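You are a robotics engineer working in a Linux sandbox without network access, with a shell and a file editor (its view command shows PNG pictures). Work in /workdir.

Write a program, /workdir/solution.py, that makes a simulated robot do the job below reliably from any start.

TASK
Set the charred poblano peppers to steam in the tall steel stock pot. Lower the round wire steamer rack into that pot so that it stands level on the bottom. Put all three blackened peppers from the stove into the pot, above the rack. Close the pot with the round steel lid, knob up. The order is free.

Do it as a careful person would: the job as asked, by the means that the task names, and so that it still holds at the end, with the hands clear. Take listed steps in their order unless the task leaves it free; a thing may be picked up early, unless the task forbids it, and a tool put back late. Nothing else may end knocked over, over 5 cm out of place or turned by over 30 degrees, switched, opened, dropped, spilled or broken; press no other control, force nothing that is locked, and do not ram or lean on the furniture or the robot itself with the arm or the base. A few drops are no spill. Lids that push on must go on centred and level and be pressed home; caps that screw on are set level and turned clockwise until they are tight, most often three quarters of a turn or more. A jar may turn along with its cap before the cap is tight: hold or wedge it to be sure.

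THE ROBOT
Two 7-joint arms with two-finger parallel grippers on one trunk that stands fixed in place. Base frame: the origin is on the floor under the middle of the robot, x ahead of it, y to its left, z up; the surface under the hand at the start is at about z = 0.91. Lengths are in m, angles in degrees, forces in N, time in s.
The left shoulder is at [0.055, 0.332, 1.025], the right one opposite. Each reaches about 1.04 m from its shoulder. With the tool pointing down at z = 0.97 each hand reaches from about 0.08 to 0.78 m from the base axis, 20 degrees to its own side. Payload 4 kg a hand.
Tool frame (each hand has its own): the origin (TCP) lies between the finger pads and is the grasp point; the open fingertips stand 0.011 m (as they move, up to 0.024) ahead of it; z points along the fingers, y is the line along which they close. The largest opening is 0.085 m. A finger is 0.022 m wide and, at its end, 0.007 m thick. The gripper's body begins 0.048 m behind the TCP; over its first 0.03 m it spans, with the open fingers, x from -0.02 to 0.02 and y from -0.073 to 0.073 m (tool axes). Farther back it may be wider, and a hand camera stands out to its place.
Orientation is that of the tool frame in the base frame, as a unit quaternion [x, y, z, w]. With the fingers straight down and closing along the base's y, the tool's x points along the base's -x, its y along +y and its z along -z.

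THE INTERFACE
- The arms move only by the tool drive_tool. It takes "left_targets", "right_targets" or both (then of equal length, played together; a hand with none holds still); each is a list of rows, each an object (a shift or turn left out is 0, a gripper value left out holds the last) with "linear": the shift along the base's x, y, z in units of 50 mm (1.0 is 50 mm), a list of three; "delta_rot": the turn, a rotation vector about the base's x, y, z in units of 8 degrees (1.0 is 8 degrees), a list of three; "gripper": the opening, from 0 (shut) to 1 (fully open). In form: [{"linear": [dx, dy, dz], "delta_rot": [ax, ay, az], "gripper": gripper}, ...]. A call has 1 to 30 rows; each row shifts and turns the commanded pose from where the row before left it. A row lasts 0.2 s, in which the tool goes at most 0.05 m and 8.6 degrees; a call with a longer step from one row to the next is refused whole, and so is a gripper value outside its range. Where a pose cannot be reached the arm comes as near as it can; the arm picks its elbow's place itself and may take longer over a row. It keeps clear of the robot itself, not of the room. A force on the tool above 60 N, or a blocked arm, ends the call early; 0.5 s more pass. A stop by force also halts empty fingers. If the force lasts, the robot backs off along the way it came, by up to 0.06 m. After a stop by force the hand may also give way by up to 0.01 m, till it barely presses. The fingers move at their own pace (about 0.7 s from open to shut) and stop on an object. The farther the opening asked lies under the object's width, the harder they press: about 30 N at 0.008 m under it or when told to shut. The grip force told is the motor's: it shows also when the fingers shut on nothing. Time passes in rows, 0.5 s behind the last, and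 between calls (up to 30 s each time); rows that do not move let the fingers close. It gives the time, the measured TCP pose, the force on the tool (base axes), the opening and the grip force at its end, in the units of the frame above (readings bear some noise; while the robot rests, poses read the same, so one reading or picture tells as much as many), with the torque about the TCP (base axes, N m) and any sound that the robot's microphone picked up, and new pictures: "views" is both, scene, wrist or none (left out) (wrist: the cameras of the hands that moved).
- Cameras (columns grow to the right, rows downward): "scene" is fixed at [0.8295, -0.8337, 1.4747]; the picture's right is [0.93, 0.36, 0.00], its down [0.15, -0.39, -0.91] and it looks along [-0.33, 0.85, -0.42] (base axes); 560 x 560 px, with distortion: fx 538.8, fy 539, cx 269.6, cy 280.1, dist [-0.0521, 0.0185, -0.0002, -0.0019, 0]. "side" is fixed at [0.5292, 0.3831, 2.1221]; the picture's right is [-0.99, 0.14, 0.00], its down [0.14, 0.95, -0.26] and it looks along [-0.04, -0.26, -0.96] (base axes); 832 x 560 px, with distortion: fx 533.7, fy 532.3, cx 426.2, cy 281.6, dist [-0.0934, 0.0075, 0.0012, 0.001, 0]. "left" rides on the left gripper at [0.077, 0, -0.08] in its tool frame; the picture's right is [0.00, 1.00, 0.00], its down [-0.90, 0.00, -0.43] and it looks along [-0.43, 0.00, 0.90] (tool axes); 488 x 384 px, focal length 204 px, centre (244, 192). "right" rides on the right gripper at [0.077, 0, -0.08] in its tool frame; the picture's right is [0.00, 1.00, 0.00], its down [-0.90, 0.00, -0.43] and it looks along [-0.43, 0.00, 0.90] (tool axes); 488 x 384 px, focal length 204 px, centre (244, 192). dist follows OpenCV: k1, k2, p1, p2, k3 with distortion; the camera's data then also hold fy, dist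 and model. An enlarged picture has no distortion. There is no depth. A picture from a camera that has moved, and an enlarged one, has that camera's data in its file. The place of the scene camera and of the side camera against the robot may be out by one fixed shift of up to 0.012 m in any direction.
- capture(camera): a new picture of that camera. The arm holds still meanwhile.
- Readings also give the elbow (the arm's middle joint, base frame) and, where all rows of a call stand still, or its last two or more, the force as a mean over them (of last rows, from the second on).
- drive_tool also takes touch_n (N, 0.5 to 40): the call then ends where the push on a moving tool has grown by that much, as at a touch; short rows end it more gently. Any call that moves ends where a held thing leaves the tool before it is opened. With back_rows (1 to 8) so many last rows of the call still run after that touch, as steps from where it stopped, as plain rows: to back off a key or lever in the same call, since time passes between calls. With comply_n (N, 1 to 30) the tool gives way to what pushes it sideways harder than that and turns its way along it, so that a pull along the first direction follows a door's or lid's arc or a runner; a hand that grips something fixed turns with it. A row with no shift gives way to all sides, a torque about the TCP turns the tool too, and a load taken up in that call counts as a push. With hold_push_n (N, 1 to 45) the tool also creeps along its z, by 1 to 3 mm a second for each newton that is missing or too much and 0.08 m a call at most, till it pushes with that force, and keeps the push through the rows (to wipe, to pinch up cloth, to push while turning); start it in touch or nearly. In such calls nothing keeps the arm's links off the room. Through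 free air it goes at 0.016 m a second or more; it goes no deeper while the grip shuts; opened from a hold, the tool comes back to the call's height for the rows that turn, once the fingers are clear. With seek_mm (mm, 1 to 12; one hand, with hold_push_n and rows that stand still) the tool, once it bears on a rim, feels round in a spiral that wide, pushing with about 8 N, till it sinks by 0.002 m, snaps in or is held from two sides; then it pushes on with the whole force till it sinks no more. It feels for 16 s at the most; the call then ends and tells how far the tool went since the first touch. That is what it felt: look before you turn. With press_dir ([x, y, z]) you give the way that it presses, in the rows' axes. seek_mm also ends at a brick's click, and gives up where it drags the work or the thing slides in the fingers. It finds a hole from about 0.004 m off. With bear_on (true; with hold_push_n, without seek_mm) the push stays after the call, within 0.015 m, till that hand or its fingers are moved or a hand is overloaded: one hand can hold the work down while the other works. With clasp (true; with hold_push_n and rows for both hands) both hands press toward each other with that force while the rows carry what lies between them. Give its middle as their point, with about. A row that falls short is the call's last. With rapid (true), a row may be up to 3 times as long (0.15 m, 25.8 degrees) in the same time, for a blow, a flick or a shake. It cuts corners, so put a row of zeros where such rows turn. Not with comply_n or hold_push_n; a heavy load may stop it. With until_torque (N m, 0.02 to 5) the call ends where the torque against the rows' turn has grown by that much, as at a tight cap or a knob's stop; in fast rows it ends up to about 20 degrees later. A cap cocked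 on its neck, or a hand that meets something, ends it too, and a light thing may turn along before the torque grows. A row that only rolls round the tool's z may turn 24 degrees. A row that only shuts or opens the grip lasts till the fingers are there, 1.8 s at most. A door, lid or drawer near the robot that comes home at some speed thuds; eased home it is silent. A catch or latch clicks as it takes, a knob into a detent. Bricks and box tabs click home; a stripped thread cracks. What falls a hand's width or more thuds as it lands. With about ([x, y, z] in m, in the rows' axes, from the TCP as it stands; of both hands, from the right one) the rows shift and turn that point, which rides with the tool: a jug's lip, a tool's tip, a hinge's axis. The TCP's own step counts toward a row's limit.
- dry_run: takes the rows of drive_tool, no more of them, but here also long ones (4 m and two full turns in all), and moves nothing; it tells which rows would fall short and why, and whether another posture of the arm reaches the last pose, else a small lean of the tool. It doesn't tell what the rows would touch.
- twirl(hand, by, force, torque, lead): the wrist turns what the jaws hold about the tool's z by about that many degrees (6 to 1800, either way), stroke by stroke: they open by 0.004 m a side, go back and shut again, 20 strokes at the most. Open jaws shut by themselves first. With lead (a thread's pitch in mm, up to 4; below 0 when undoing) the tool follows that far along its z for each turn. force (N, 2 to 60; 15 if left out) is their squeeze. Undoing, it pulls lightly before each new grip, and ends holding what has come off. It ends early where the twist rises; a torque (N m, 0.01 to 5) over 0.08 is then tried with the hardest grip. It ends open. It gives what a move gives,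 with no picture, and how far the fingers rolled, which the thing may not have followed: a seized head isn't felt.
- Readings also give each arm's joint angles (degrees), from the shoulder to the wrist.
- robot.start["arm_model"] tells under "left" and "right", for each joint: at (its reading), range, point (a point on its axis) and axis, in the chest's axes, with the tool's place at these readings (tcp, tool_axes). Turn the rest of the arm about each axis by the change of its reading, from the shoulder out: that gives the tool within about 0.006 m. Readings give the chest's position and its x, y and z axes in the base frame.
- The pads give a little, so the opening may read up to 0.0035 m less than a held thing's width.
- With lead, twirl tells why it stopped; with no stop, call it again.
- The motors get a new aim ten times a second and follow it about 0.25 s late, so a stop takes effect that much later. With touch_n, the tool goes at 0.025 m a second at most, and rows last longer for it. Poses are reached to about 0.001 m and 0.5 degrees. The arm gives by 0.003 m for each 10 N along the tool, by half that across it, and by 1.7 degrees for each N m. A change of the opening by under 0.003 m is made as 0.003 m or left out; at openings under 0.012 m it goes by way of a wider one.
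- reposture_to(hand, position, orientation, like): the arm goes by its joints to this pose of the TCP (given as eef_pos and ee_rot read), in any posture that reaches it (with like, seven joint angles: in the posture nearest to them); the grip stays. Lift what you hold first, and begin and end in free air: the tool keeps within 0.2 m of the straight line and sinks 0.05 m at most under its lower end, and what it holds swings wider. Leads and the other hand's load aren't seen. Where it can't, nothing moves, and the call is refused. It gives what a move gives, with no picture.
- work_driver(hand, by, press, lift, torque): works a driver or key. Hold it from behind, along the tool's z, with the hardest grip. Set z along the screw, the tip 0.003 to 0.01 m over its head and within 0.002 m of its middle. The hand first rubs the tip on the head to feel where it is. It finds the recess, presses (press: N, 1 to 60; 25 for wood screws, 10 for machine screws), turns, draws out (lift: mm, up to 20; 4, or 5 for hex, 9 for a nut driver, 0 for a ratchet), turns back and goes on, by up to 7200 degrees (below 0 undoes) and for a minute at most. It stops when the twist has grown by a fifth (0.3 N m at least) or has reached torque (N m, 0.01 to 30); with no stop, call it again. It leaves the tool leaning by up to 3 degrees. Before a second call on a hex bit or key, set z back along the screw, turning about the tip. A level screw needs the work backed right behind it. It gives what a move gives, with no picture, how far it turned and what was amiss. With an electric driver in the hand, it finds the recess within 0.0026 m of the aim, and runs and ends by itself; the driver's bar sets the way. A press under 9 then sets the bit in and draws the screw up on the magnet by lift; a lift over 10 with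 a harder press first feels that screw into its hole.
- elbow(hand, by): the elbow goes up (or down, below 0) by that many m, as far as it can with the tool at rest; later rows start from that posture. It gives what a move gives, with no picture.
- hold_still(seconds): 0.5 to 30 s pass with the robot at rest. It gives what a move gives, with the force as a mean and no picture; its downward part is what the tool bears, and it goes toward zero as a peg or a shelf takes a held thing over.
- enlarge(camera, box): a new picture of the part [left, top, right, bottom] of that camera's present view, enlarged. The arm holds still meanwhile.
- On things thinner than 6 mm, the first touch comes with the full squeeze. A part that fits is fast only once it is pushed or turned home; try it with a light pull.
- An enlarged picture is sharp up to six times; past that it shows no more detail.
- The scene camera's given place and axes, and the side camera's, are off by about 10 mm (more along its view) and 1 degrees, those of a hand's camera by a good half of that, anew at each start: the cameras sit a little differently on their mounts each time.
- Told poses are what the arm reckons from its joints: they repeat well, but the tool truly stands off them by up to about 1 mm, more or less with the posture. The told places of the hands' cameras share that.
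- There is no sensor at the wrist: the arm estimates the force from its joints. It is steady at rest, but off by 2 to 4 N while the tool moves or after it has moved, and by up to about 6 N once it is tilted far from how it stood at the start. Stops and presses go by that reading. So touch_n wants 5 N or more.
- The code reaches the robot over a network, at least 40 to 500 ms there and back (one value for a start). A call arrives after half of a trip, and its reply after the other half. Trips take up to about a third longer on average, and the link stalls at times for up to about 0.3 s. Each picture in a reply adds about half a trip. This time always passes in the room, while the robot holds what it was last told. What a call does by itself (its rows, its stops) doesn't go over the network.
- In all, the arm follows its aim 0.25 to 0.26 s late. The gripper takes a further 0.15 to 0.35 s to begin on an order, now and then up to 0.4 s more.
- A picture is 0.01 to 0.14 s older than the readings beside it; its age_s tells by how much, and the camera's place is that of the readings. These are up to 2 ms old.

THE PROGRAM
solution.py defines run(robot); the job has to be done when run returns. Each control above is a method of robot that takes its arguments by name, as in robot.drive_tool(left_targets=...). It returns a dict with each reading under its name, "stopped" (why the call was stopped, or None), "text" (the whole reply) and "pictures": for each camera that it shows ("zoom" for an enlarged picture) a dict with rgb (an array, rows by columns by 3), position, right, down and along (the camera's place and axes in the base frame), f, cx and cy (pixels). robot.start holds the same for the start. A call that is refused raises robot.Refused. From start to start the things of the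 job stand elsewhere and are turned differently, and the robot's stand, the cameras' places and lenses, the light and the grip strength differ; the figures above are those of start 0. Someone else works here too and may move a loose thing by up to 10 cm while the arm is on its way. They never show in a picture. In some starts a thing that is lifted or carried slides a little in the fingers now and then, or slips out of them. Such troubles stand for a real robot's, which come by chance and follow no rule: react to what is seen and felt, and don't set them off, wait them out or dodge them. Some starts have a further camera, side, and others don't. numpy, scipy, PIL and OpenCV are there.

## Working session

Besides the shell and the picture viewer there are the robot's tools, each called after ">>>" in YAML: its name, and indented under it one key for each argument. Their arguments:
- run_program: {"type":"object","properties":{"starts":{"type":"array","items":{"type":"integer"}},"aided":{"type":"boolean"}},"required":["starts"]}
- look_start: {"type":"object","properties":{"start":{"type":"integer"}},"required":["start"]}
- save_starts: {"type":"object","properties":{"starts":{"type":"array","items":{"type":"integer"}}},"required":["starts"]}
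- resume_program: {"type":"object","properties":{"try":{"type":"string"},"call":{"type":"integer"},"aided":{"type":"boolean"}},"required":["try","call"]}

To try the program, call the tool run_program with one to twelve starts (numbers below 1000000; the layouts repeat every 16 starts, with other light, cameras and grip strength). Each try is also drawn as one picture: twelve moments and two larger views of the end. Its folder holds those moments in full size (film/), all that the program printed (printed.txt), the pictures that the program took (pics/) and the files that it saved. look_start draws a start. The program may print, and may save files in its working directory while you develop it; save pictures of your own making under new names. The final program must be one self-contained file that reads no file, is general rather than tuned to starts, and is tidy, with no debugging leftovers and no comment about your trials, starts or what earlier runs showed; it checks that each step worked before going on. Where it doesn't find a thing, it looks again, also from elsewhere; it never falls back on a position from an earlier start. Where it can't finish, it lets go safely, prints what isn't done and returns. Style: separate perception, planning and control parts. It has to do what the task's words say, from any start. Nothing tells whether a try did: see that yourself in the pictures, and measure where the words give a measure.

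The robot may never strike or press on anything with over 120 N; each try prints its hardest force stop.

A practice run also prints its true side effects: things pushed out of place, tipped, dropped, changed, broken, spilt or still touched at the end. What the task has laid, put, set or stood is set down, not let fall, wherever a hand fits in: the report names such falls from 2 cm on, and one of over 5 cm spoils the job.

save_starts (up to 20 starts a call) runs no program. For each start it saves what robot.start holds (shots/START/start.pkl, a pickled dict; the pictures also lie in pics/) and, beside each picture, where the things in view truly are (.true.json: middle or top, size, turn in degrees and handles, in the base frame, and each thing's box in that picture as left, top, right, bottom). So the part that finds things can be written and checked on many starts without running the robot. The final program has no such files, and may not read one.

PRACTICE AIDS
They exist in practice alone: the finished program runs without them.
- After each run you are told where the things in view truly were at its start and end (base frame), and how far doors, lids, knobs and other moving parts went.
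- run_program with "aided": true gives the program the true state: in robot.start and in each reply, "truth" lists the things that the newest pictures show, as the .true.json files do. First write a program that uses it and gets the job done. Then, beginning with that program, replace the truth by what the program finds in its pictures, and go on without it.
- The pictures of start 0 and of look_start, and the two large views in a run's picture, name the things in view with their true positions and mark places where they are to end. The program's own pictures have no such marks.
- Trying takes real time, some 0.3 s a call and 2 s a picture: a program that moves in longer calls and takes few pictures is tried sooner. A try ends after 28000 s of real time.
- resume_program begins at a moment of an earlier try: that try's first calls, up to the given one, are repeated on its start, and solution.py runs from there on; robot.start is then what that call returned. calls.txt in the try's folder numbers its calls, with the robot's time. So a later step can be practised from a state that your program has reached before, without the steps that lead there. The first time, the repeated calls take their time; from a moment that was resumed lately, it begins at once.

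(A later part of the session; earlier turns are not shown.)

```bash
cd /workdir/dev; wc -l parts/*; cat parts/00_head.py parts/10_view.py parts/12_outline.py parts/14_relief.py
```

```text
  100 parts/00_head.py
  138 parts/10_view.py
  110 parts/12_outline.py
   59 parts/14_relief.py
   76 parts/16_peppers.py
   62 parts/20_reach.py
   42 parts/21_hand.py
   47 parts/22_grasp.py
  111 parts/24_plans.py
  155 parts/30_arm.py
  119 parts/38_scout.py
  262 parts/40_job.py
 1281 total
"""Steam three charred peppers: rack into the stock pot, peppers on it, lid on top."""
from collections import namedtuple

import cv2
import numpy as np
from scipy import ndimage, optimize
from scipy.spatial.transform import Rotation

FULL_OPENING = 0.085
CAMERA_PLACE = np.array([0.077, 0.0, -0.08])    # hand camera, tool frame
CAMERA_PITCH = 25.4                             # its angle to the fingers
CAMERA_AXES = np.array([[0, -0.903, -0.4296], [1, 0, 0], [0, -0.4296, 0.903]])  # columns: right, down, along
PICTURE_SIZE = np.array([488, 384])
FOCAL = 203.9
WORKTOP = 0.912
GRATE_TOP = WORKTOP + 0.038
TRAVEL_Z, CLEAR_Z = 1.20, 1.14
TOUCH = 6.0
RIM_Z, POT_INNER, POT_OUTER = WORKTOP + 0.19, 0.1135, 0.1212
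RACK_RADIUS, RACK_HEIGHT, ROD_PITCH = 0.102, 0.037, 0.021
RACK_OPENING = 0.051
POT_FLOOR, POT_HANDLES = WORKTOP + 0.005, 0.156
RACK_TOP = POT_FLOOR + RACK_HEIGHT + 0.001
LID_RADIUS, KNOB_RADIUS, KNOB_RISE = 0.1225, 0.0195, 0.044


class Trouble(Exception):
    """An attempt at a step has gone wrong."""


def unit(degrees):
    return np.array([np.cos(np.radians(degrees)), np.sin(np.radians(degrees))])


def bearing(vector):
    return np.degrees(np.arctan2(vector[1], vector[0]))


def wrap(degrees, period=360.0):
    return (degrees + period / 2) % period - period / 2


def spin(degrees):
    return Rotation.from_euler("z", degrees, degrees=True).as_matrix()


def at(xy, z):
    return np.array([xy[0], xy[1], z], float)


def lattice(*coordinates):
    return np.stack(np.meshgrid(*coordinates), axis=-1).reshape(-1, len(coordinates))


class Pose(namedtuple("Pose", "pos yaw lean")):
    """Tool pose. yaw is the bearing of the tool's x (the camera's side). lean swings the
    fingers from straight down toward that bearing and toward its left, in degrees."""
    DOWN = np.diag([1.0, -1.0, -1.0])

    def __new__(cls, pos, yaw, lean=(0.0, 0.0)):
        return super().__new__(cls, np.array(pos, float), float(yaw), np.array(lean, float))

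    @classmethod
    def from_axes(cls, pos, axes, near_yaw):
        z = axes[:, 2]
        tilt = np.arccos(np.clip(-z[2], -1, 1)) * z[:2] / max(np.hypot(*z[:2]), 1e-9)
        upright = Rotation.from_rotvec([-tilt[1], tilt[0], 0]).as_matrix() @ axes
        yaw = near_yaw + wrap(bearing(upright[:, 0]) - near_yaw)
        return cls(pos, yaw, spin(-yaw)[:2, :2] @ np.degrees(tilt))

    @property
    def axes(self):
        swing = Rotation.from_rotvec([self.lean[1], -self.lean[0], 0], degrees=True)
        return spin(self.yaw) @ swing.as_matrix() @ self.DOWN

    def to(self, pos):
        return Pose(pos, self.yaw, self.lean)

    def at_height(self, z):
        return self.to(at(self.pos, z))

    def toward(self, other, share):
        return Pose(*(a + share * (b - a) for a, b in zip(self, other)))

    def carry(self, points):
        """Points of the tool frame in the base frame."""
        return points @ self.axes.T + self.pos

    def local(self, points):
        """Points of the base frame in the tool frame."""
        return (points - self.pos) @ self.axes

    def backed_off(self, distance):
        return self.to(self.pos - distance * self.axes[:, 2])


def fingertip_lead(opening):
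    """How far the fingertips stand ahead of the TCP; the fingers swing on 57 mm links."""
    return np.sqrt(0.057 ** 2 - (opening / 2 - 0.0055) ** 2) - 0.0324


class View:
    """A hand camera's picture. mount is the camera's error on its bracket: a shift and a
    rotation vector in its own axes."""

    def __init__(self, picture, opening, mount):
        self.picture = picture
        self.rgb = picture["rgb"].astype(np.float32)
        self.grey = np.log(self.rgb.mean(axis=2) + 8)
        self.lens = np.array([[picture["f"], 0, picture["cx"] - 0.5],
                              [0, picture["f"], picture["cy"] - 0.5], [0, 0, 1]])
        self.remount(mount)
        self.clear = np.ones_like(self.grey)
        self._mask_fingers(opening)
        self._edges = {}

    def remount(self, mount):
        told = np.array([self.picture[name] for name in ("right", "down", "along")]).T
        self.origin = self.picture["position"] + told @ mount[:3]
        self.axes = told @ Rotation.from_rotvec(mount[3:]).as_matrix()
        self.tool_axes = told @ CAMERA_AXES.T
        self.tool_pos = self.picture["position"] - self.tool_axes @ CAMERA_PLACE

    def project(self, points):
        seen = (points - self.origin) @ self.axes @ self.lens.T
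        return seen[..., :2] / np.maximum(seen[..., 2:], 1e-3)

    def rays(self, pixels):
        return np.insert(pixels, 2, 1, axis=-1) @ np.linalg.inv(self.lens).T @ self.axes.T

    def to_level(self, z):
        """Homography from the picture to (x, y) on the level plane at z."""
        x, y, height = self.origin - [0, 0, z]
        return np.linalg.inv(self.lens @ self.axes.T @ [[1, 0, -x], [0, 1, -y], [0, 0, -height]])

    def mask(self, points, margin, keep=False):
        """Disregard the convex body round the points or, with keep, all but it."""
        inside = np.zeros(self.grey.shape, np.uint8)
        cv2.fillConvexPoly(inside, cv2.convexHull(self.project(points.reshape(-1, 3)).astype(np.int32)), 1)
        wanted = inside if keep else 1 - inside
        self.clear *= cv2.distanceTransform(wanted, cv2.DIST_L2, 3) > margin * self.lens[0, 0]
        return self

    def _mask_fingers(self, opening):
        half, tip = opening / 2, fingertip_lead(opening)
        blocks = [((-0.03, 0.03), (-0.04, 0.04), (-0.06, -0.055))]
        for side in (-1, 1):
            blocks += [((-0.011, 0.011), (side * half, side * (half + 0.014)), (tip - 0.04, tip)),
                       ((-0.02, 0.02), (side * (half - 0.002), side * 0.075), (-0.065, tip - 0.043))]
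        for block in blocks:
            self.mask(lattice(*block) @ self.tool_axes.T + self.tool_pos, 0.035)

    def edges(self, spread):
        """Per pixel: the doubled-angle direction of edges, spread over some pixels, and clear."""
        level = round(2 * np.log2(max(spread, 0.5)))
        if level not in self._edges:
            gy, gx = np.gradient(blur(self.grey, 0.8))
            field = np.dstack([gx ** 2 - gy ** 2, 2 * gx * gy]) / (gx ** 2 + gy ** 2 + 0.03 ** 2)[..., None]
            self._edges[level] = np.dstack([blur(field, 2 ** (level / 2)), self.clear])
        return self._edges[level]

    def texture(self, fine=0.8, coarse=2.5):
        """The picture's detail, evened out for brightness and contrast."""
        detail = blur(self.grey, fine) - blur(self.grey, coarse)
        return detail / np.sqrt(blur(detail ** 2, coarse) + 1e-4)


def blur(image, sigma):
    return cv2.GaussianBlur(image, (0, 0), sigma)


def sample(image, pixels):
    """Bilinear values of an image at pixels of shape (rows, columns, 2); 0 outside."""
    return cv2.remap(image, pixels.astype(np.float32), None, cv2.INTER_LINEAR)


def warp(image, homography, shape):
    """The image resampled to shape; homography leads from the result to the image."""
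    return cv2.warpPerspective(image, homography, shape[::-1], flags=cv2.INTER_LINEAR | cv2.WARP_INVERSE_MAP)


def track_corners(views):
    """Corners of the first view and where they are in the others (NaN where lost)."""
    def trackable(view):
        detail = blur(view.grey, 0.7) - blur(view.grey, 6)
        return np.clip(128 + 60 * detail / np.sqrt(blur(detail ** 2, 8) + 1e-3), 0, 255).astype(np.uint8)

    first, base = views[0], trackable(views[0])
    room = cv2.erode(first.clear, np.ones((15, 15)), borderValue=0).astype(np.uint8)
    corners = cv2.goodFeaturesToTrack(base, 500, 0.03, 8, mask=room, blockSize=7)
    tracks = []
    for view in views[1:]:
        homography = np.linalg.inv(view.to_level(WORKTOP)) @ first.to_level(WORKTOP)
        other = warp(trackable(view), homography, base.shape)
        there, found, _ = cv2.calcOpticalFlowPyrLK(base, other, corners, None, winSize=(15, 15), maxLevel=2)
        back, _, _ = cv2.calcOpticalFlowPyrLK(other, base, there, None, winSize=(15, 15), maxLevel=2)
        pixels = cv2.perspectiveTransform(there, homography)
        seen = sample(cv2.erode(view.clear, np.ones((15, 15)), borderValue=0), pixels)[:, 0] > 0.99
        good = seen & (found[:, 0] > 0) & (np.linalg.norm(back - corners, axis=2)[:, 0] < 0.5)
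        tracks.append(np.where(good[:, None], pixels[:, 0], np.nan))
    tracks = np.array(tracks)
    keep = np.isfinite(tracks[..., 0]).sum(axis=0) >= 3
    return corners[keep, 0].astype(float), tracks[:, keep]


def calibrate(views):
    """The mount error that makes the corners tracked through the views meet in space."""
    corners, tracks = track_corners(views)
    seen = np.isfinite(tracks[..., :1])
    tracks = np.nan_to_num(tracks)
    spread = np.repeat([0.006, 0.012], 3)

    def misses(mount, nearness):
        for view in views:
            view.remount(mount)
        points = views[0].origin + views[0].rays(corners) / nearness[:, None]
        return (np.array([view.project(points) for view in views[1:]]) - tracks) * seen

    mount = np.zeros(6)
    nearness = np.full(len(corners), 1 / (views[0].origin[2] - WORKTOP))
    for scale in np.geomspace(6, 0.4, 25):
        miss = misses(mount, nearness)
        weight = 1 / (1 + np.sum(miss ** 2, axis=2, keepdims=True) / scale ** 2) ** 2 / scale ** 2
        by_mount = np.stack([(misses(mount + step, nearness) - miss) / 1e-5 for step in 1e-5 * np.eye(6)], axis=-1)
        by_depth = (misses(mount, nearness + 1e-4) - miss) / 1e-4
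        depth_depth = np.sum(weight * by_depth ** 2, axis=(0, 2)) + 1e-2
        depth_miss = np.sum(weight * by_depth * miss, axis=(0, 2))
        mixed = np.einsum("vpc,vpcm->pm", weight * by_depth, by_mount)
        normal = (np.einsum("vpcm,vpcn->mn", weight[..., None] * by_mount, by_mount)
                  - mixed.T @ (mixed / depth_depth[:, None]) + np.diag(spread ** -2))
        slope = (np.einsum("vpc,vpcm->m", weight * miss, by_mount)
                 - mixed.T @ (depth_miss / depth_depth) + mount / spread ** 2)
        step = -np.linalg.solve(normal, slope)
        mount = mount + step
        nearness = np.clip(nearness - (depth_miss + mixed @ step) / depth_depth, 0.3, 8)
    agreeing = np.sum((np.linalg.norm(misses(mount, nearness), axis=2) < 0.7) & seen[..., 0])
    return mount, agreeing


def ring(radius, z=0.0, count=90):
    """An outline: short strokes of shape (count, 2 ends, 3)."""
    angles = np.linspace(0, 2 * np.pi, count, endpoint=False)[:, None] + [0, 1e-3 / radius]
    return np.stack([radius * np.cos(angles), radius * np.sin(angles), np.full(angles.shape, z)], axis=-1)


def rods(offsets):
    """An outline of chords of the rack, running along x."""
    return np.array([[[x, y, 0], [x + 1e-3, y, 0]] for y in offsets for x in np.arange(-0.09, 0.095, 0.01)
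                     if np.hypot(x, y) < RACK_RADIUS - 0.008])


# z is the height of a thing's rim when it stands on the worktop; outlines are given from there.
Kind = namedtuple("Kind", "name z radius has_turn rim outline")
POT_RIM = np.vstack([ring(POT_OUTER), ring(POT_INNER)])
RACK_RIM, RACK_RODS = ring(RACK_RADIUS, count=140), rods(ROD_PITCH * np.arange(-4, 5))
LID_RIM, LID_KNOB = ring(LID_RADIUS), ring(KNOB_RADIUS, KNOB_RISE, 30)
POT = Kind("pot", RIM_Z, POT_OUTER, False, POT_RIM, POT_RIM)
RACK = Kind("rack", WORKTOP + RACK_HEIGHT, RACK_RADIUS, True, RACK_RIM, np.vstack([RACK_RIM, RACK_RODS]))
LID = Kind("lid", WORKTOP + 0.012, LID_RADIUS, False, LID_RIM, np.vstack([LID_RIM, LID_KNOB]))


class Sighting(namedtuple("Sighting", "pos axes score")):
    """Where the middle of a thing's rim is, how it is turned and how well the picture agrees."""

    def held_by(self, pose):
        return Sighting(pose.local(self.pos), pose.axes.T @ self.axes, self.score)

    def carried_by(self, pose):
        return Sighting(pose.carry(self.pos), pose.axes @ self.axes, self.score)

    def points(self, outline):
        return outline[:, 0] @ self.axes.T + self.pos

    def match(self, view, outline):
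        """How well the view agrees with a part of the thing's outline."""
        return agreement([view], outline @ self.axes.T, self.pos[None], 0.001)[0]


def agreement(views, outline, places, slack):
    """How well picture edges run along the outline (give or take slack), for each place."""
    total, weight = np.zeros(len(places)), np.zeros(len(places))
    for view in views:
        distance = view.origin[2] - places[0, 2] - outline[0, 0, 2]
        edges = view.edges(slack * view.lens[0, 0] / max(distance, 0.08))
        for first in range(0, len(places), 4000):
            part = slice(first, first + 4000)
            pixels = view.project((places[part, None, None] + outline).astype(np.float32))
            du, dv = np.moveaxis(pixels[:, :, 1] - pixels[:, :, 0], -1, 0)
            cos2, sin2, clear = np.moveaxis(sample(edges, pixels[:, :, 0]), -1, 0)
            along = (cos2 * (dv ** 2 - du ** 2) - sin2 * 2 * du * dv) / (du ** 2 + dv ** 2 + 1e-12)
            total[part] += np.sum(along * clear, axis=1)
            weight[part] += np.sum(clear, axis=1)
    return total / np.maximum(weight, 0.5 * len(outline))


def refine(views, outline, guess, free, slacks=(0.003, 0.0015, 0.0008)):
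    """Climb to the best fit. free picks from x, y, z and the turns about them."""
    def moved(values):
        change = np.zeros(6)
        change[list(free)] = values
        return guess.pos + change[:3], Rotation.from_rotvec(change[3:] * 10).as_matrix() @ guess.axes

    def misfit(values, slack):
        pos, axes = moved(values)
        return -agreement(views, outline @ axes.T, pos[None], slack)[0]

    values = np.zeros(len(free))
    for slack in slacks:
        simplex = values + slack * np.vstack([np.zeros(len(free)), np.diag(np.where(values > 0, -1, 1))])
        best = optimize.minimize(misfit, values, (slack,), "Nelder-Mead", bounds=[(-0.04, 0.04)] * len(free),
                                 options={"initial_simplex": simplex, "xatol": 1e-4, "fatol": 1e-3})
        values = best.x
    return Sighting(*moved(values), -best.fun)


def find_round(views, kind, middle, span, count=3):
    """The best matches of a level thing within span of middle, best first."""
    places = lattice(*(np.arange(c - s, c + s, 0.005) for c, s in zip(middle, np.broadcast_to(span, 2))), [kind.z])
    scores = agreement(views, kind.rim[::2], places, 0.0025)
    found = []
    for _ in range(count):
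        peak = places[scores.argmax()]
        scores[np.linalg.norm(places - peak, axis=1) < 0.025] = -1
        seen = refine(views, kind.rim, Sighting(peak, np.eye(3), 0), (0, 1))
        turns = [spin(yaw) for yaw in range(0, 180, 2)] if kind.has_turn else [np.eye(3)]
        axes = max(turns, key=lambda turn: agreement(views, kind.outline @ turn.T, seen.pos[None], 0.0015)[0])
        found.append(refine(views, kind.outline, Sighting(seen.pos, axes, 0), (0, 1, 5)[:2 + kind.has_turn]))
    return sorted(found, key=lambda seen: -seen.score)


def find_standing(view, kind, near, span):
    """The best match of a level thing in a close view, its height told by its size."""
    seen = find_round([view], kind, near[:2], span)[0]
    return refine([view], kind.outline, seen, (0, 1, 2, 5)[:3 + kind.has_turn])


def find_tilted(views, kind, expected):
    """The best match near the expected sighting, at any height and tilt."""
    free = range(5 + kind.has_turn)
    nudges = np.vstack([np.eye(3), -np.eye(3)])
    guesses = [expected] + [expected._replace(pos=expected.pos + 0.008 * nudge) for nudge in nudges]
    guesses += [expected._replace(axes=Rotation.from_rotvec(0.2 * nudge).as_matrix() @ expected.axes)
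                for nudge in nudges if nudge[2] == 0]
    rough = sorted((refine(views, kind.rim, guess, range(5), (0.006, 0.003)) for guess in guesses),
                   key=lambda seen: -seen.score)
    fits = [refine(views, kind.outline, start, free) for start in [expected] + rough[:3]]
    fits += [refine(views, kind.outline, guess, free, (0.006, 0.003, 0.0015, 0.0008)) for guess in guesses]
    return max(fits, key=lambda seen: seen.score)


def sweep(views, levels, window):
    """For each pixel of the first view, the level at which most other views look the same."""
    def mean(image):
        return cv2.blur(image, (window, window))

    layers = [np.dstack([view.texture(), blur(view.grey, 0.8), view.clear]) for view in views]
    guide = layers[0][..., 1]
    guide_mean = mean(guide)
    guide_spread = mean(guide ** 2) - guide_mean ** 2 + 0.008
    best, height = np.full(guide.shape, np.inf), np.zeros(guide.shape, np.float32)
    for z in levels:
        costs = []
        for view, layer in zip(views[1:], layers[1:]):
            other = warp(layer, np.linalg.inv(view.to_level(z)) @ views[0].to_level(z), guide.shape)
            gap = np.abs(other - layers[0])
            cost = np.minimum(gap[..., 0], 1.2) + 2 * np.minimum(gap[..., 1], 0.3)
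            costs.append(blur(np.where(other[..., 2] > 0.99, cost, 0.9), 1.0))
        cost = np.sort(costs, axis=0)[:len(costs) * 2 // 3].mean(axis=0)
        slope = (mean(guide * cost) - guide_mean * mean(cost)) / guide_spread     # a guided filter
        cost = mean(slope) * guide + mean(mean(cost) - slope * guide_mean)
        height[cost < best] = z
        best = np.minimum(best, cost)
    return cv2.medianBlur(height, 5)


class Relief:
    """Height and colour of what lies in a square round middle, indexed by x and y."""
    CELL = 0.0015

    def __init__(self, views, middle, half, levels):
        first = views[0]
        window = int(0.0037 * first.lens[0, 0] / (first.origin[2] - levels[len(levels) // 2])) * 2 + 1
        height = sweep(views, levels, max(window, 7))
        rows, columns = np.nonzero(first.clear)
        rays = first.rays(np.column_stack([columns, rows]).astype(float))
        z = height[rows, columns]
        points = first.origin + rays * ((z - first.origin[2]) / rays[:, 2])[:, None]
        self.corner, size = np.asarray(middle[:2]) - half, int(2 * half / self.CELL) + 1
        cells = np.rint(self.index(points[:, :2])).astype(int)
        order = [i for i in np.argsort(z) if 0 <= cells[i, 0] < size and 0 <= cells[i, 1] < size]
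        self.height, self.rgb = np.zeros((size, size), np.float32), np.zeros((size, size, 3), np.float32)
        self.height[tuple(cells[order].T)] = z[order]
        self.rgb[tuple(cells[order].T)] = blur(first.rgb, 1)[rows, columns][order]
        gap, nearest = ndimage.distance_transform_edt(self.height == 0, return_indices=True)
        self.rgb = self.rgb[tuple(nearest)]
        self.height = np.where(gap < 1.5, self.height[tuple(nearest)], levels[0]).astype(np.float32)
        self.brightness = np.median(first.rgb.mean(axis=2))

    def index(self, xy):
        return (xy - self.corner) / self.CELL

    def place(self, index):
        return self.corner + np.asarray(index) * self.CELL

    def read(self, layer, xy):
        """A layer's values at places of shape (rows, columns, 2)."""
        return sample(layer.astype(np.float32), self.index(xy)[..., ::-1])
```

```bash
cd /workdir/dev; cat parts/16_peppers.py parts/20_reach.py parts/21_hand.py parts/22_grasp.py parts/24_plans.py
```

```text
class Pepper(namedtuple("Pepper", "centre axis plane mask relief")):
    """A mound in a relief. axis is the bearing of its long way, plane the one that halves it."""

    def level(self, places):
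        return self.plane[0] + (places - self.centre) @ self.plane[1:]

    @property
    def underside(self):
        """Points of the hidden side, taken to mirror the side that is seen."""
        cells = np.argwhere(self.mask[::5, ::5]) * 5
        places = self.relief.place(cells)
        rise = np.clip(self.relief.height[tuple(cells.T)] - self.level(places), 0, 0.019)
        return np.column_stack([places, self.level(places) - rise])


def disc(diameter):
    cells = int(diameter / Relief.CELL) // 2 * 2 + 1
    return cv2.getStructuringElement(cv2.MORPH_ELLIPSE, (cells, cells))


def split_mounds(body, floor):
    """Labels of the mounds above floor that a crease parts from each other."""
    (xx, xy), (_, yy) = (np.gradient(slope, Relief.CELL) for slope in np.gradient(blur(body, 2), Relief.CELL))
    hollowness = (xx + yy) / 2 + np.hypot((xx - yy) / 2, xy)
    bulging = ((hollowness < 60) & (body > floor)).astype(np.uint8)
    labels, count = ndimage.label(cv2.morphologyEx(bulging, cv2.MORPH_OPEN, disc(0.014)))
    gap, nearest = ndimage.distance_transform_edt(labels == 0, return_indices=True)
    return np.where((gap * Relief.CELL < 0.012) & (body > floor), labels[tuple(nearest)], 0), count


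def find_peppers(relief):
    """The dark, smooth mounds of a pepper's size. Bars and stems are too thin to count."""
    body = blur(cv2.morphologyEx(relief.height, cv2.MORPH_OPEN, disc(0.018)), 1.5)
    labels, count = split_mounds(body, GRATE_TOP - 0.01)
    peppers = []
    for label in range(1, count + 1):
        foot = min(body[labels == label].max() - 0.027, GRATE_TOP + 0.01)
        mask = ((labels == label) & (body > foot - 0.005) & (relief.height > foot)).astype(np.uint8)
        mask = cv2.morphologyEx(mask, cv2.MORPH_OPEN, disc(0.018)) > 0
        if not 0.0012 < mask.sum() * Relief.CELL ** 2 < 0.016:
            continue
        shade = np.median(relief.rgb[mask].mean(axis=1)) / relief.brightness
        roughness = np.mean(np.abs(relief.height - body)[mask])
        if not 0.15 < shade < 0.85 or roughness > 0.007:
            continue
        places, bulk = relief.place(np.argwhere(mask)), np.sqrt(ndimage.distance_transform_edt(mask)[mask])
        centre = np.average(places, axis=0, weights=bulk)
        axis = np.linalg.eigh(np.cov(places.T, aweights=bulk))[1][:, 1]
        plane = np.linalg.lstsq(np.insert(places - centre, 0, 1, axis=1), body[mask] - 0.009, rcond=None)[0]
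        peppers.append(Pepper(centre, bearing(axis), plane, mask, relief))
    return peppers


def dark_share(view, pepper):
    """How much of the place where a pepper was found is dark in a new view."""
    cells = np.argwhere(cv2.erode(pepper.mask.astype(np.uint8), disc(0.008)))
    points = np.column_stack([pepper.relief.place(cells), pepper.relief.height[tuple(cells.T)]])
    light = view.rgb.mean(axis=2)
    dark = (light < 0.7 * np.percentile(light[view.clear > 0], 70)) * view.clear
    return sample(dark, view.project(points[None])).sum() / max(sample(view.clear, view.project(points[None])).sum(), 1)


class Contents:
    """What lies in the pot: the ground that a pepper would land on, and the bulk above the rack."""

    def __init__(self, views, pot):
        for view in views:
            view.mask(pot.points(ring(POT_INNER)), 0.01, keep=True)
        self.pot, self.relief = pot, Relief(views, pot.pos, 0.135, np.arange(POT_FLOOR - 0.02, 1.05, 0.0025))
        cells = np.indices(self.relief.height.shape).transpose(1, 2, 0)
        within = np.linalg.norm(self.relief.place(cells) - pot.pos[:2], axis=-1) < POT_INNER - 0.006
        heap = cv2.morphologyEx(self.relief.height * within, cv2.MORPH_OPEN, disc(0.015))
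        self.ground = cv2.dilate(heap, disc(0.012))
        self.bulk = np.sum(np.maximum(heap - RACK_TOP - 0.008, 0)) * Relief.CELL ** 2

class Reach:
    """Where an arm can hold its tool, elbow up and with the wrist clear of wall cabinets."""
    WRIST_BEND = 112.0
    FOLDED = 0.28               # the least distance from shoulder to wrist
    HEADROOM = (0.62, 1.37)     # beyond this x the wrist stays under this z

    def __init__(self, start, side):
        model = start["arm_model"][side]
        joints = np.array(model["point"])
        self.shoulder = np.array(start["chest position"]) + joints[1] @ np.array(start["chest axes"])
        self.upper = np.linalg.norm(joints[3] - joints[1])
        self.fore = np.linalg.norm(joints[5] - joints[3])
        self.hand = np.linalg.norm(model["tcp"] - joints[5])

    def heading(self, pos):
        return bearing(pos[:2] - self.shoulder[:2])

    def distance(self, pos):
        return np.linalg.norm(pos[..., :2] - self.shoulder[:2], axis=-1)

    def _allows(self, pos, fingers):
        wrist = pos - self.hand * fingers
        span = np.linalg.norm(wrist - self.shoulder, axis=1, keepdims=True)
        out = (wrist - self.shoulder) / span
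        up = [0, 0, 1] - out * out[:, 2:]
        up /= np.linalg.norm(up, axis=1, keepdims=True)
        along = (span ** 2 + self.upper ** 2 - self.fore ** 2) / (2 * span)
        elbow = self.shoulder + along * out + np.sqrt(np.maximum(self.upper ** 2 - along ** 2, 0)) * up
        bend = np.sum((wrist - elbow) * fingers, axis=1) / self.fore
        x, z = self.HEADROOM
        return ((span[:, 0] < self.upper + self.fore - 0.010) & (span[:, 0] > self.FOLDED)
                & (bend > np.cos(np.radians(self.WRIST_BEND)))
                & (wrist[:, 0] < x + 2 * np.maximum(z - wrist[:, 2], 0)))

    def extra_lean(self, pose):
        """The least further lean away from the shoulder that brings a pose within reach."""
        extra = np.arange(0, 65, 0.25)
        lean = spin(pose.yaw)[:2, :2] @ pose.lean + np.outer(extra, unit(self.heading(pose.pos)))
        angle = np.radians(np.linalg.norm(lean, axis=1, keepdims=True))
        fingers = np.hstack([np.radians(lean) * np.sinc(angle / np.pi), -np.cos(angle)])
        allowed = self._allows(pose.pos, fingers)
        return extra[allowed.argmax()] if allowed.any() else np.inf

    def fit(self, pose):
        extra = self.extra_lean(pose)
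        if np.isinf(extra):
            raise Trouble(f"{np.round(pose.pos, 2)} is out of reach")
        return Pose(pose.pos, pose.yaw, pose.lean + extra * unit(self.heading(pose.pos) - pose.yaw))

    def viewpoint(self, target, camera_z, shift=(0.0, 0.0), stand_off=0.0):
        """A pose with the camera as nearly over the target as reach and the fingers allow."""
        yaw = self.heading(target)
        for back in np.arange(stand_off, 0.4, 0.01):
            camera = at(target[:2] - back * unit(yaw) + shift, camera_z)
            sight = np.degrees(np.arctan2(back, camera_z - target[2]))
            aim = Pose(camera, yaw, (sight + CAMERA_PITCH - 11, 0))
            pose = aim.to(camera - aim.axes @ CAMERA_PLACE)
            if self.extra_lean(pose) == 0:
                return pose
        raise Trouble(f"no view of {np.round(target, 2)}")



def hand_hull(opening):
    """Points on the outside of fingers, linkage, cameras and wrist, in the tool frame."""
    finger, linkage = opening / 2 + 0.013, 0.064 + 0.009 * opening / FULL_OPENING
    blocks = [((-0.011, 0.011), (-finger, finger), (-0.03, fingertip_lead(opening))),
              ((-0.02, 0.02), (-linkage, linkage), (-0.095, -0.03)),
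              ((0.065, 0.103), (-0.015, 0.015), (-0.116, -0.08)),
              ((0.0, 0.076), (-0.045, 0.045), (-0.167, -0.14)),
              ((-0.056, 0.0), (-0.02, 0.02), (-0.122, -0.085))]
    wrist = [ring(0.039, z, 10)[:, 0] for z in np.arange(-0.24, -0.09, 0.02)]
    return np.vstack([lattice(x, y, np.linspace(*z, 4)) for x, y, z in blocks] + wrist)


def room_inside(pot, points):
    """The least distance to the pot's wall of points (..., n, 3) that are down in the pot."""
    room = POT_INNER - np.linalg.norm(points[..., :2] - pot.pos[:2], axis=-1)
    return np.min(room + 4 * np.maximum(points[..., 2] - RIM_Z - 0.005, 0), axis=-1)


def room_outside(pot, points):
    """The least distance of points beside the pot to its wall and handles."""
    return np.min(np.linalg.norm(points[:, :2] - pot.pos[:2], axis=1) - POT_HANDLES
                  + 4 * np.maximum(points[:, 2] - RIM_Z, 0))


def shortfall(value, wanted, scale):
    return (np.maximum(wanted - value, 0) / scale) ** 2


def both_ways(reach, pos, axis):
    """The yaws along an axis that the wrist can take."""
    heading = reach.heading(pos)
    turns = (wrap(axis - heading), wrap(axis + 180 - heading))
    return [heading + turn for turn in turns if abs(turn) < 125]


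def pose_for(held, pos, yaw):
    """The tool pose at a yaw that sets a held round thing level, its middle at pos."""
    level = Pose.from_axes(np.zeros(3), held.axes.T, 0)
    pose = Pose(np.zeros(3), yaw, level.lean)
    return pose.to(pos - pose.carry(held.pos))


# opening is that on the way in, width that of the thing, spread how far to open to let it go.
Grasp = namedtuple("Grasp", "cost pose opening width spread", defaults=[0.012])


def pinches_at(pepper, axis, offset):
    """The pinches across a pepper at an offset along the given axis from its middle."""
    relief = pepper.relief
    along, across = np.arange(-0.011, 0.0111, 0.001), np.arange(-0.08, 0.0801, 0.001)
    middle = pepper.centre + offset * unit(axis)
    places = middle + along[:, None, None] * unit(axis) + across[:, None] * unit(axis + 90)
    height, own = relief.read(relief.height, places), relief.read(pepper.mask, places) > 0.5
    if not own.any(axis=1).all():
        return
    ridge = np.nanpercentile(np.where(own, height, np.nan), 75, axis=1, keepdims=True)
    top = np.median(ridge)
    ideal = np.clip(top - pepper.level(places[own]).min() + 0.012, 0.031, 0.049)
    for depth in np.arange(ideal, 0.0185, -0.003):
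        body = own & (height > ridge - max(depth - 0.015, 0.016))
        right, left = across[body.argmax(axis=1)], across[::-1][body[:, ::-1].argmax(axis=1)]
        width, centre = left.max() - right.min(), (left.max() + right.min()) / 2
        plays = np.arange(0.003, min(0.01, (FULL_OPENING - width) / 2) + 1e-4, 0.001)
        if len(plays) == 0:
            continue
        slopes = np.polyfit(along, np.column_stack([left, right]), 1)[0]
        out = np.abs(across - centre) - width / 2 - plays[:, None, None]
        beside = height - np.interp(out, [0.007, 0.013, 0.014, 0.018], [0, 0.006, 0.02, 0.06])
        in_the_way = np.where(own, out > 0, out > -plays[:, None, None])
        fouled = np.sum(in_the_way * np.clip(beside - (top - depth), 0, 0.015), axis=2).mean(axis=1)
        costs = (fouled / 0.01 + ((ideal - depth) / 0.006) ** 2 + ((0.01 - plays) / 0.007) ** 2
                 + (offset / 0.016) ** 2 + (centre / 0.015) ** 2
                 + (np.sum(slopes) / 0.4) ** 2 + (np.diff(slopes)[0] / 0.6) ** 2)
        pos = at(middle + centre * unit(axis + 90), top - depth + fingertip_lead(width))
        yield Grasp(costs.min(), Pose(pos, axis), width + 2 * plays[costs.argmin()], width)


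def pinches(pepper, failed):
    """The pinches on a pepper, best first. Those like a pose that has failed count as worse."""
    def likeness(pose):
        return sum(np.exp(-np.sum(((pose.pos - other.pos)[:2] / 0.012) ** 2)
                          - (wrap(pose.yaw - other.yaw, 180) / 15) ** 2) for other in failed)

    found = [grasp._replace(cost=grasp.cost + 2 * likeness(grasp.pose))
             for turn in range(-20, 21, 5) for offset in np.arange(-0.045, 0.0451, 0.003)
             for grasp in pinches_at(pepper, pepper.axis + turn, offset)]
    return sorted(found, key=lambda grasp: grasp.cost)


def plan_rack_landing(reach, held, pot):
    """The cost and the pose of standing the held rack in the pot."""
    hull, plans = hand_hull(RACK_OPENING), []
    for turn in range(-120, 121, 10):
        level = pose_for(held, at(pot.pos, POT_FLOOR + RACK_HEIGHT), reach.heading(pot.pos) + turn)
        pose = reach.fit(level)
        cost = (shortfall(room_inside(pot, pose.carry(hull)), 0.022, 0.009) + (turn / 200) ** 2
                + np.sum((pose.lean - level.lean) ** 2) / 4 + reach.extra_lean(level.at_height(RIM_Z + 0.06)) / 20)
        plans.append((cost, pose))
    return min(plans, key=lambda plan: plan[0])


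def rack_pinches(reach, rack, pot, skew):
    """The reachable pinches on the three middle rods that lean across them by skew at most."""
    hull = hand_hull(RACK_OPENING)
    for yaw in both_ways(reach, rack.pos, bearing(rack.axes[:, 0])):
        for back, along in lattice(np.arange(-0.012, 0.025, 0.006), range(0, 29, 2)):
            pos = rack.pos - at(back * unit(yaw), -0.005)
            poses = (Pose(pos, yaw, (along, side)) for side in sorted(range(-skew, skew + 1), key=abs))
            pose = next((pose for pose in poses if reach.extra_lean(pose) == 0), None)
            if pose is not None:
                cost = ((back / 0.03) ** 2 + (pose.lean[1] / 10) ** 2 + (along / 30) ** 2
                        + shortfall(room_outside(pot, pose.carry(hull)), 0.015, 0.005))
                yield Grasp(cost, pose, RACK_OPENING, 2 * ROD_PITCH + 0.003, spread=0.0065)


def plan_rack_pinch(reach, rack, pot):
    """A pinch square to the rods, so that the rack cannot roll, that also fits into the pot; or None."""
    plans = [grasp._replace(cost=grasp.cost + plan_rack_landing(reach, rack.held_by(grasp.pose), pot)[0])
             for grasp in rack_pinches(reach, rack, pot, skew=4)]
    return min((grasp for grasp in plans if grasp.cost < 6), key=lambda grasp: grasp.cost, default=None)


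def plan_rack_turn(reach, rack, pot):
    """A pinch, and the pose that then turns the rack on the spot so that its rods point more at the arm."""
    hull, heading, plans = hand_hull(RACK_OPENING), reach.heading(rack.pos), []
    for grasp in rack_pinches(reach, rack, pot, skew=30):
        for yaw in np.linspace(grasp.pose.yaw, heading, 12)[1:]:
            turned = pose_for(rack.held_by(grasp.pose), rack.pos, yaw)
            if reach.extra_lean(turned) > 0 or room_outside(pot, turned.carry(hull)) < 0.01:
                break
            plans.append((grasp.cost + ((yaw - heading) / 25) ** 2, grasp, turned))
    if not plans:
        raise Trouble("the rack is out of reach")
    return min(plans, key=lambda plan: plan[0])[1:]


def plan_knob_pinch(reach, lid, pot):
    """A pinch on the lid's knob, leaning as the hand will have to over the pot."""
    lean = reach.extra_lean(Pose(at(pot.pos, TRAVEL_Z + 0.01), 0))
    pos, hull, plans = lid.pos + (KNOB_RISE + 0.005) * lid.axes[:, 2], hand_hull(FULL_OPENING), []
    for turn in range(-90, 91, 10):
        level = Pose(pos, reach.heading(pos) + turn, (lean, 0))
        if reach.extra_lean(level) == 0:
            cost = (turn / 90) ** 2 + shortfall(room_outside(pot, level.carry(hull)), 0.02, 0.005)
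            plans.append(Grasp(cost, level, 0.07, 2 * KNOB_RADIUS))
    if not plans:
        raise Trouble("the lid is out of reach")
    return min(plans, key=lambda grasp: grasp.cost)


def plan_pepper_pinch(reach, peppers, pot, failed):
    """The pepper that is easiest to take, and the pinch for it."""
    plans = []
    for pepper in peppers:
        for grasp in pinches(pepper, failed)[:20]:
            for yaw in both_ways(reach, grasp.pose.pos, grasp.pose.yaw):
                upright = Pose(grasp.pose.pos, yaw)
                lean = reach.extra_lean(upright)
                if lean < 30:
                    pose = reach.fit(upright)
                    cost = (grasp.cost + ((yaw - reach.heading(pose.pos)) / 200) ** 2 + (lean / 15) ** 2
                            + shortfall(room_outside(pot, pose.carry(hand_hull(grasp.opening))), 0.015, 0.005))
                    plans.append((pepper, grasp._replace(cost=cost, pose=pose)))
    if not plans:
        raise Trouble("no way to grip a pepper")
    return min(plans, key=lambda plan: plan[1].cost)


def plan_pepper_landing(reach, underside, opening, pot, contents, leave_room, margin):
    """The pose that lays a held pepper lowest in the pot, with a margin to the wall."""
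    offsets = lattice(*[np.arange(-0.07, 0.071, 0.007)] * 2, [0])
    places = offsets[np.linalg.norm(offsets, axis=1) < 0.07, None] + at(pot.pos, 0)
    hull = hand_hull(opening)
    tips = lattice((-0.011, 0, 0.011), np.outer((-1, 1), opening / 2 + np.array([0, 0.007])), [fingertip_lead(opening)])

    def resting_height(points):
        ground = contents.relief.read(contents.ground, points[..., :2] + contents.pot.pos[:2] - pot.pos[:2])
        return np.max(np.maximum(ground, RACK_TOP) - points[..., 2], axis=1)

    plans = []
    for turn, along, side in lattice(range(-105, 106, 15), (0, 8, 16), (-16, -8, 0, 8, 16)):
        pose = reach.fit(Pose(at(pot.pos, RACK_TOP + 0.03), reach.heading(pot.pos) + turn, (along, side)))
        body = places + underside @ pose.axes.T
        lying = resting_height(body)
        z = np.maximum(lying, resting_height(places + tips @ pose.axes.T))
        pos = places + z[:, None, None] * [0, 0, 1]
        middle = np.linalg.norm(body.mean(axis=1)[:, :2] - pot.pos[:2], axis=1)
        cost = ((lying + np.mean(body[..., 2], axis=1) - RACK_TOP) / 0.01 + (z - lying) / 0.005
                + shortfall(room_inside(pot, pos + hull @ pose.axes.T), margin, 0.004)
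                + shortfall(room_inside(pot, body), margin, 0.004)
                + np.sum((pose.lean / 20) ** 2) + (turn / 200) ** 2 - leave_room * middle / 0.015)
        plans.append((cost.min(), pose.to(pos[cost.argmin(), 0])))
    for _, pose in sorted(plans, key=lambda plan: plan[0]):
        way = [reach.fit(start.at_height(z)) for start in (pose, pose.backed_off(0.035))
               for z in np.arange(start.pos[2], RIM_Z, 0.02)]
        if all(room_inside(pot, step.carry(hull)) > 0.005 for step in way):
            return pose
    raise Trouble("no room for the hand in the pot")
```

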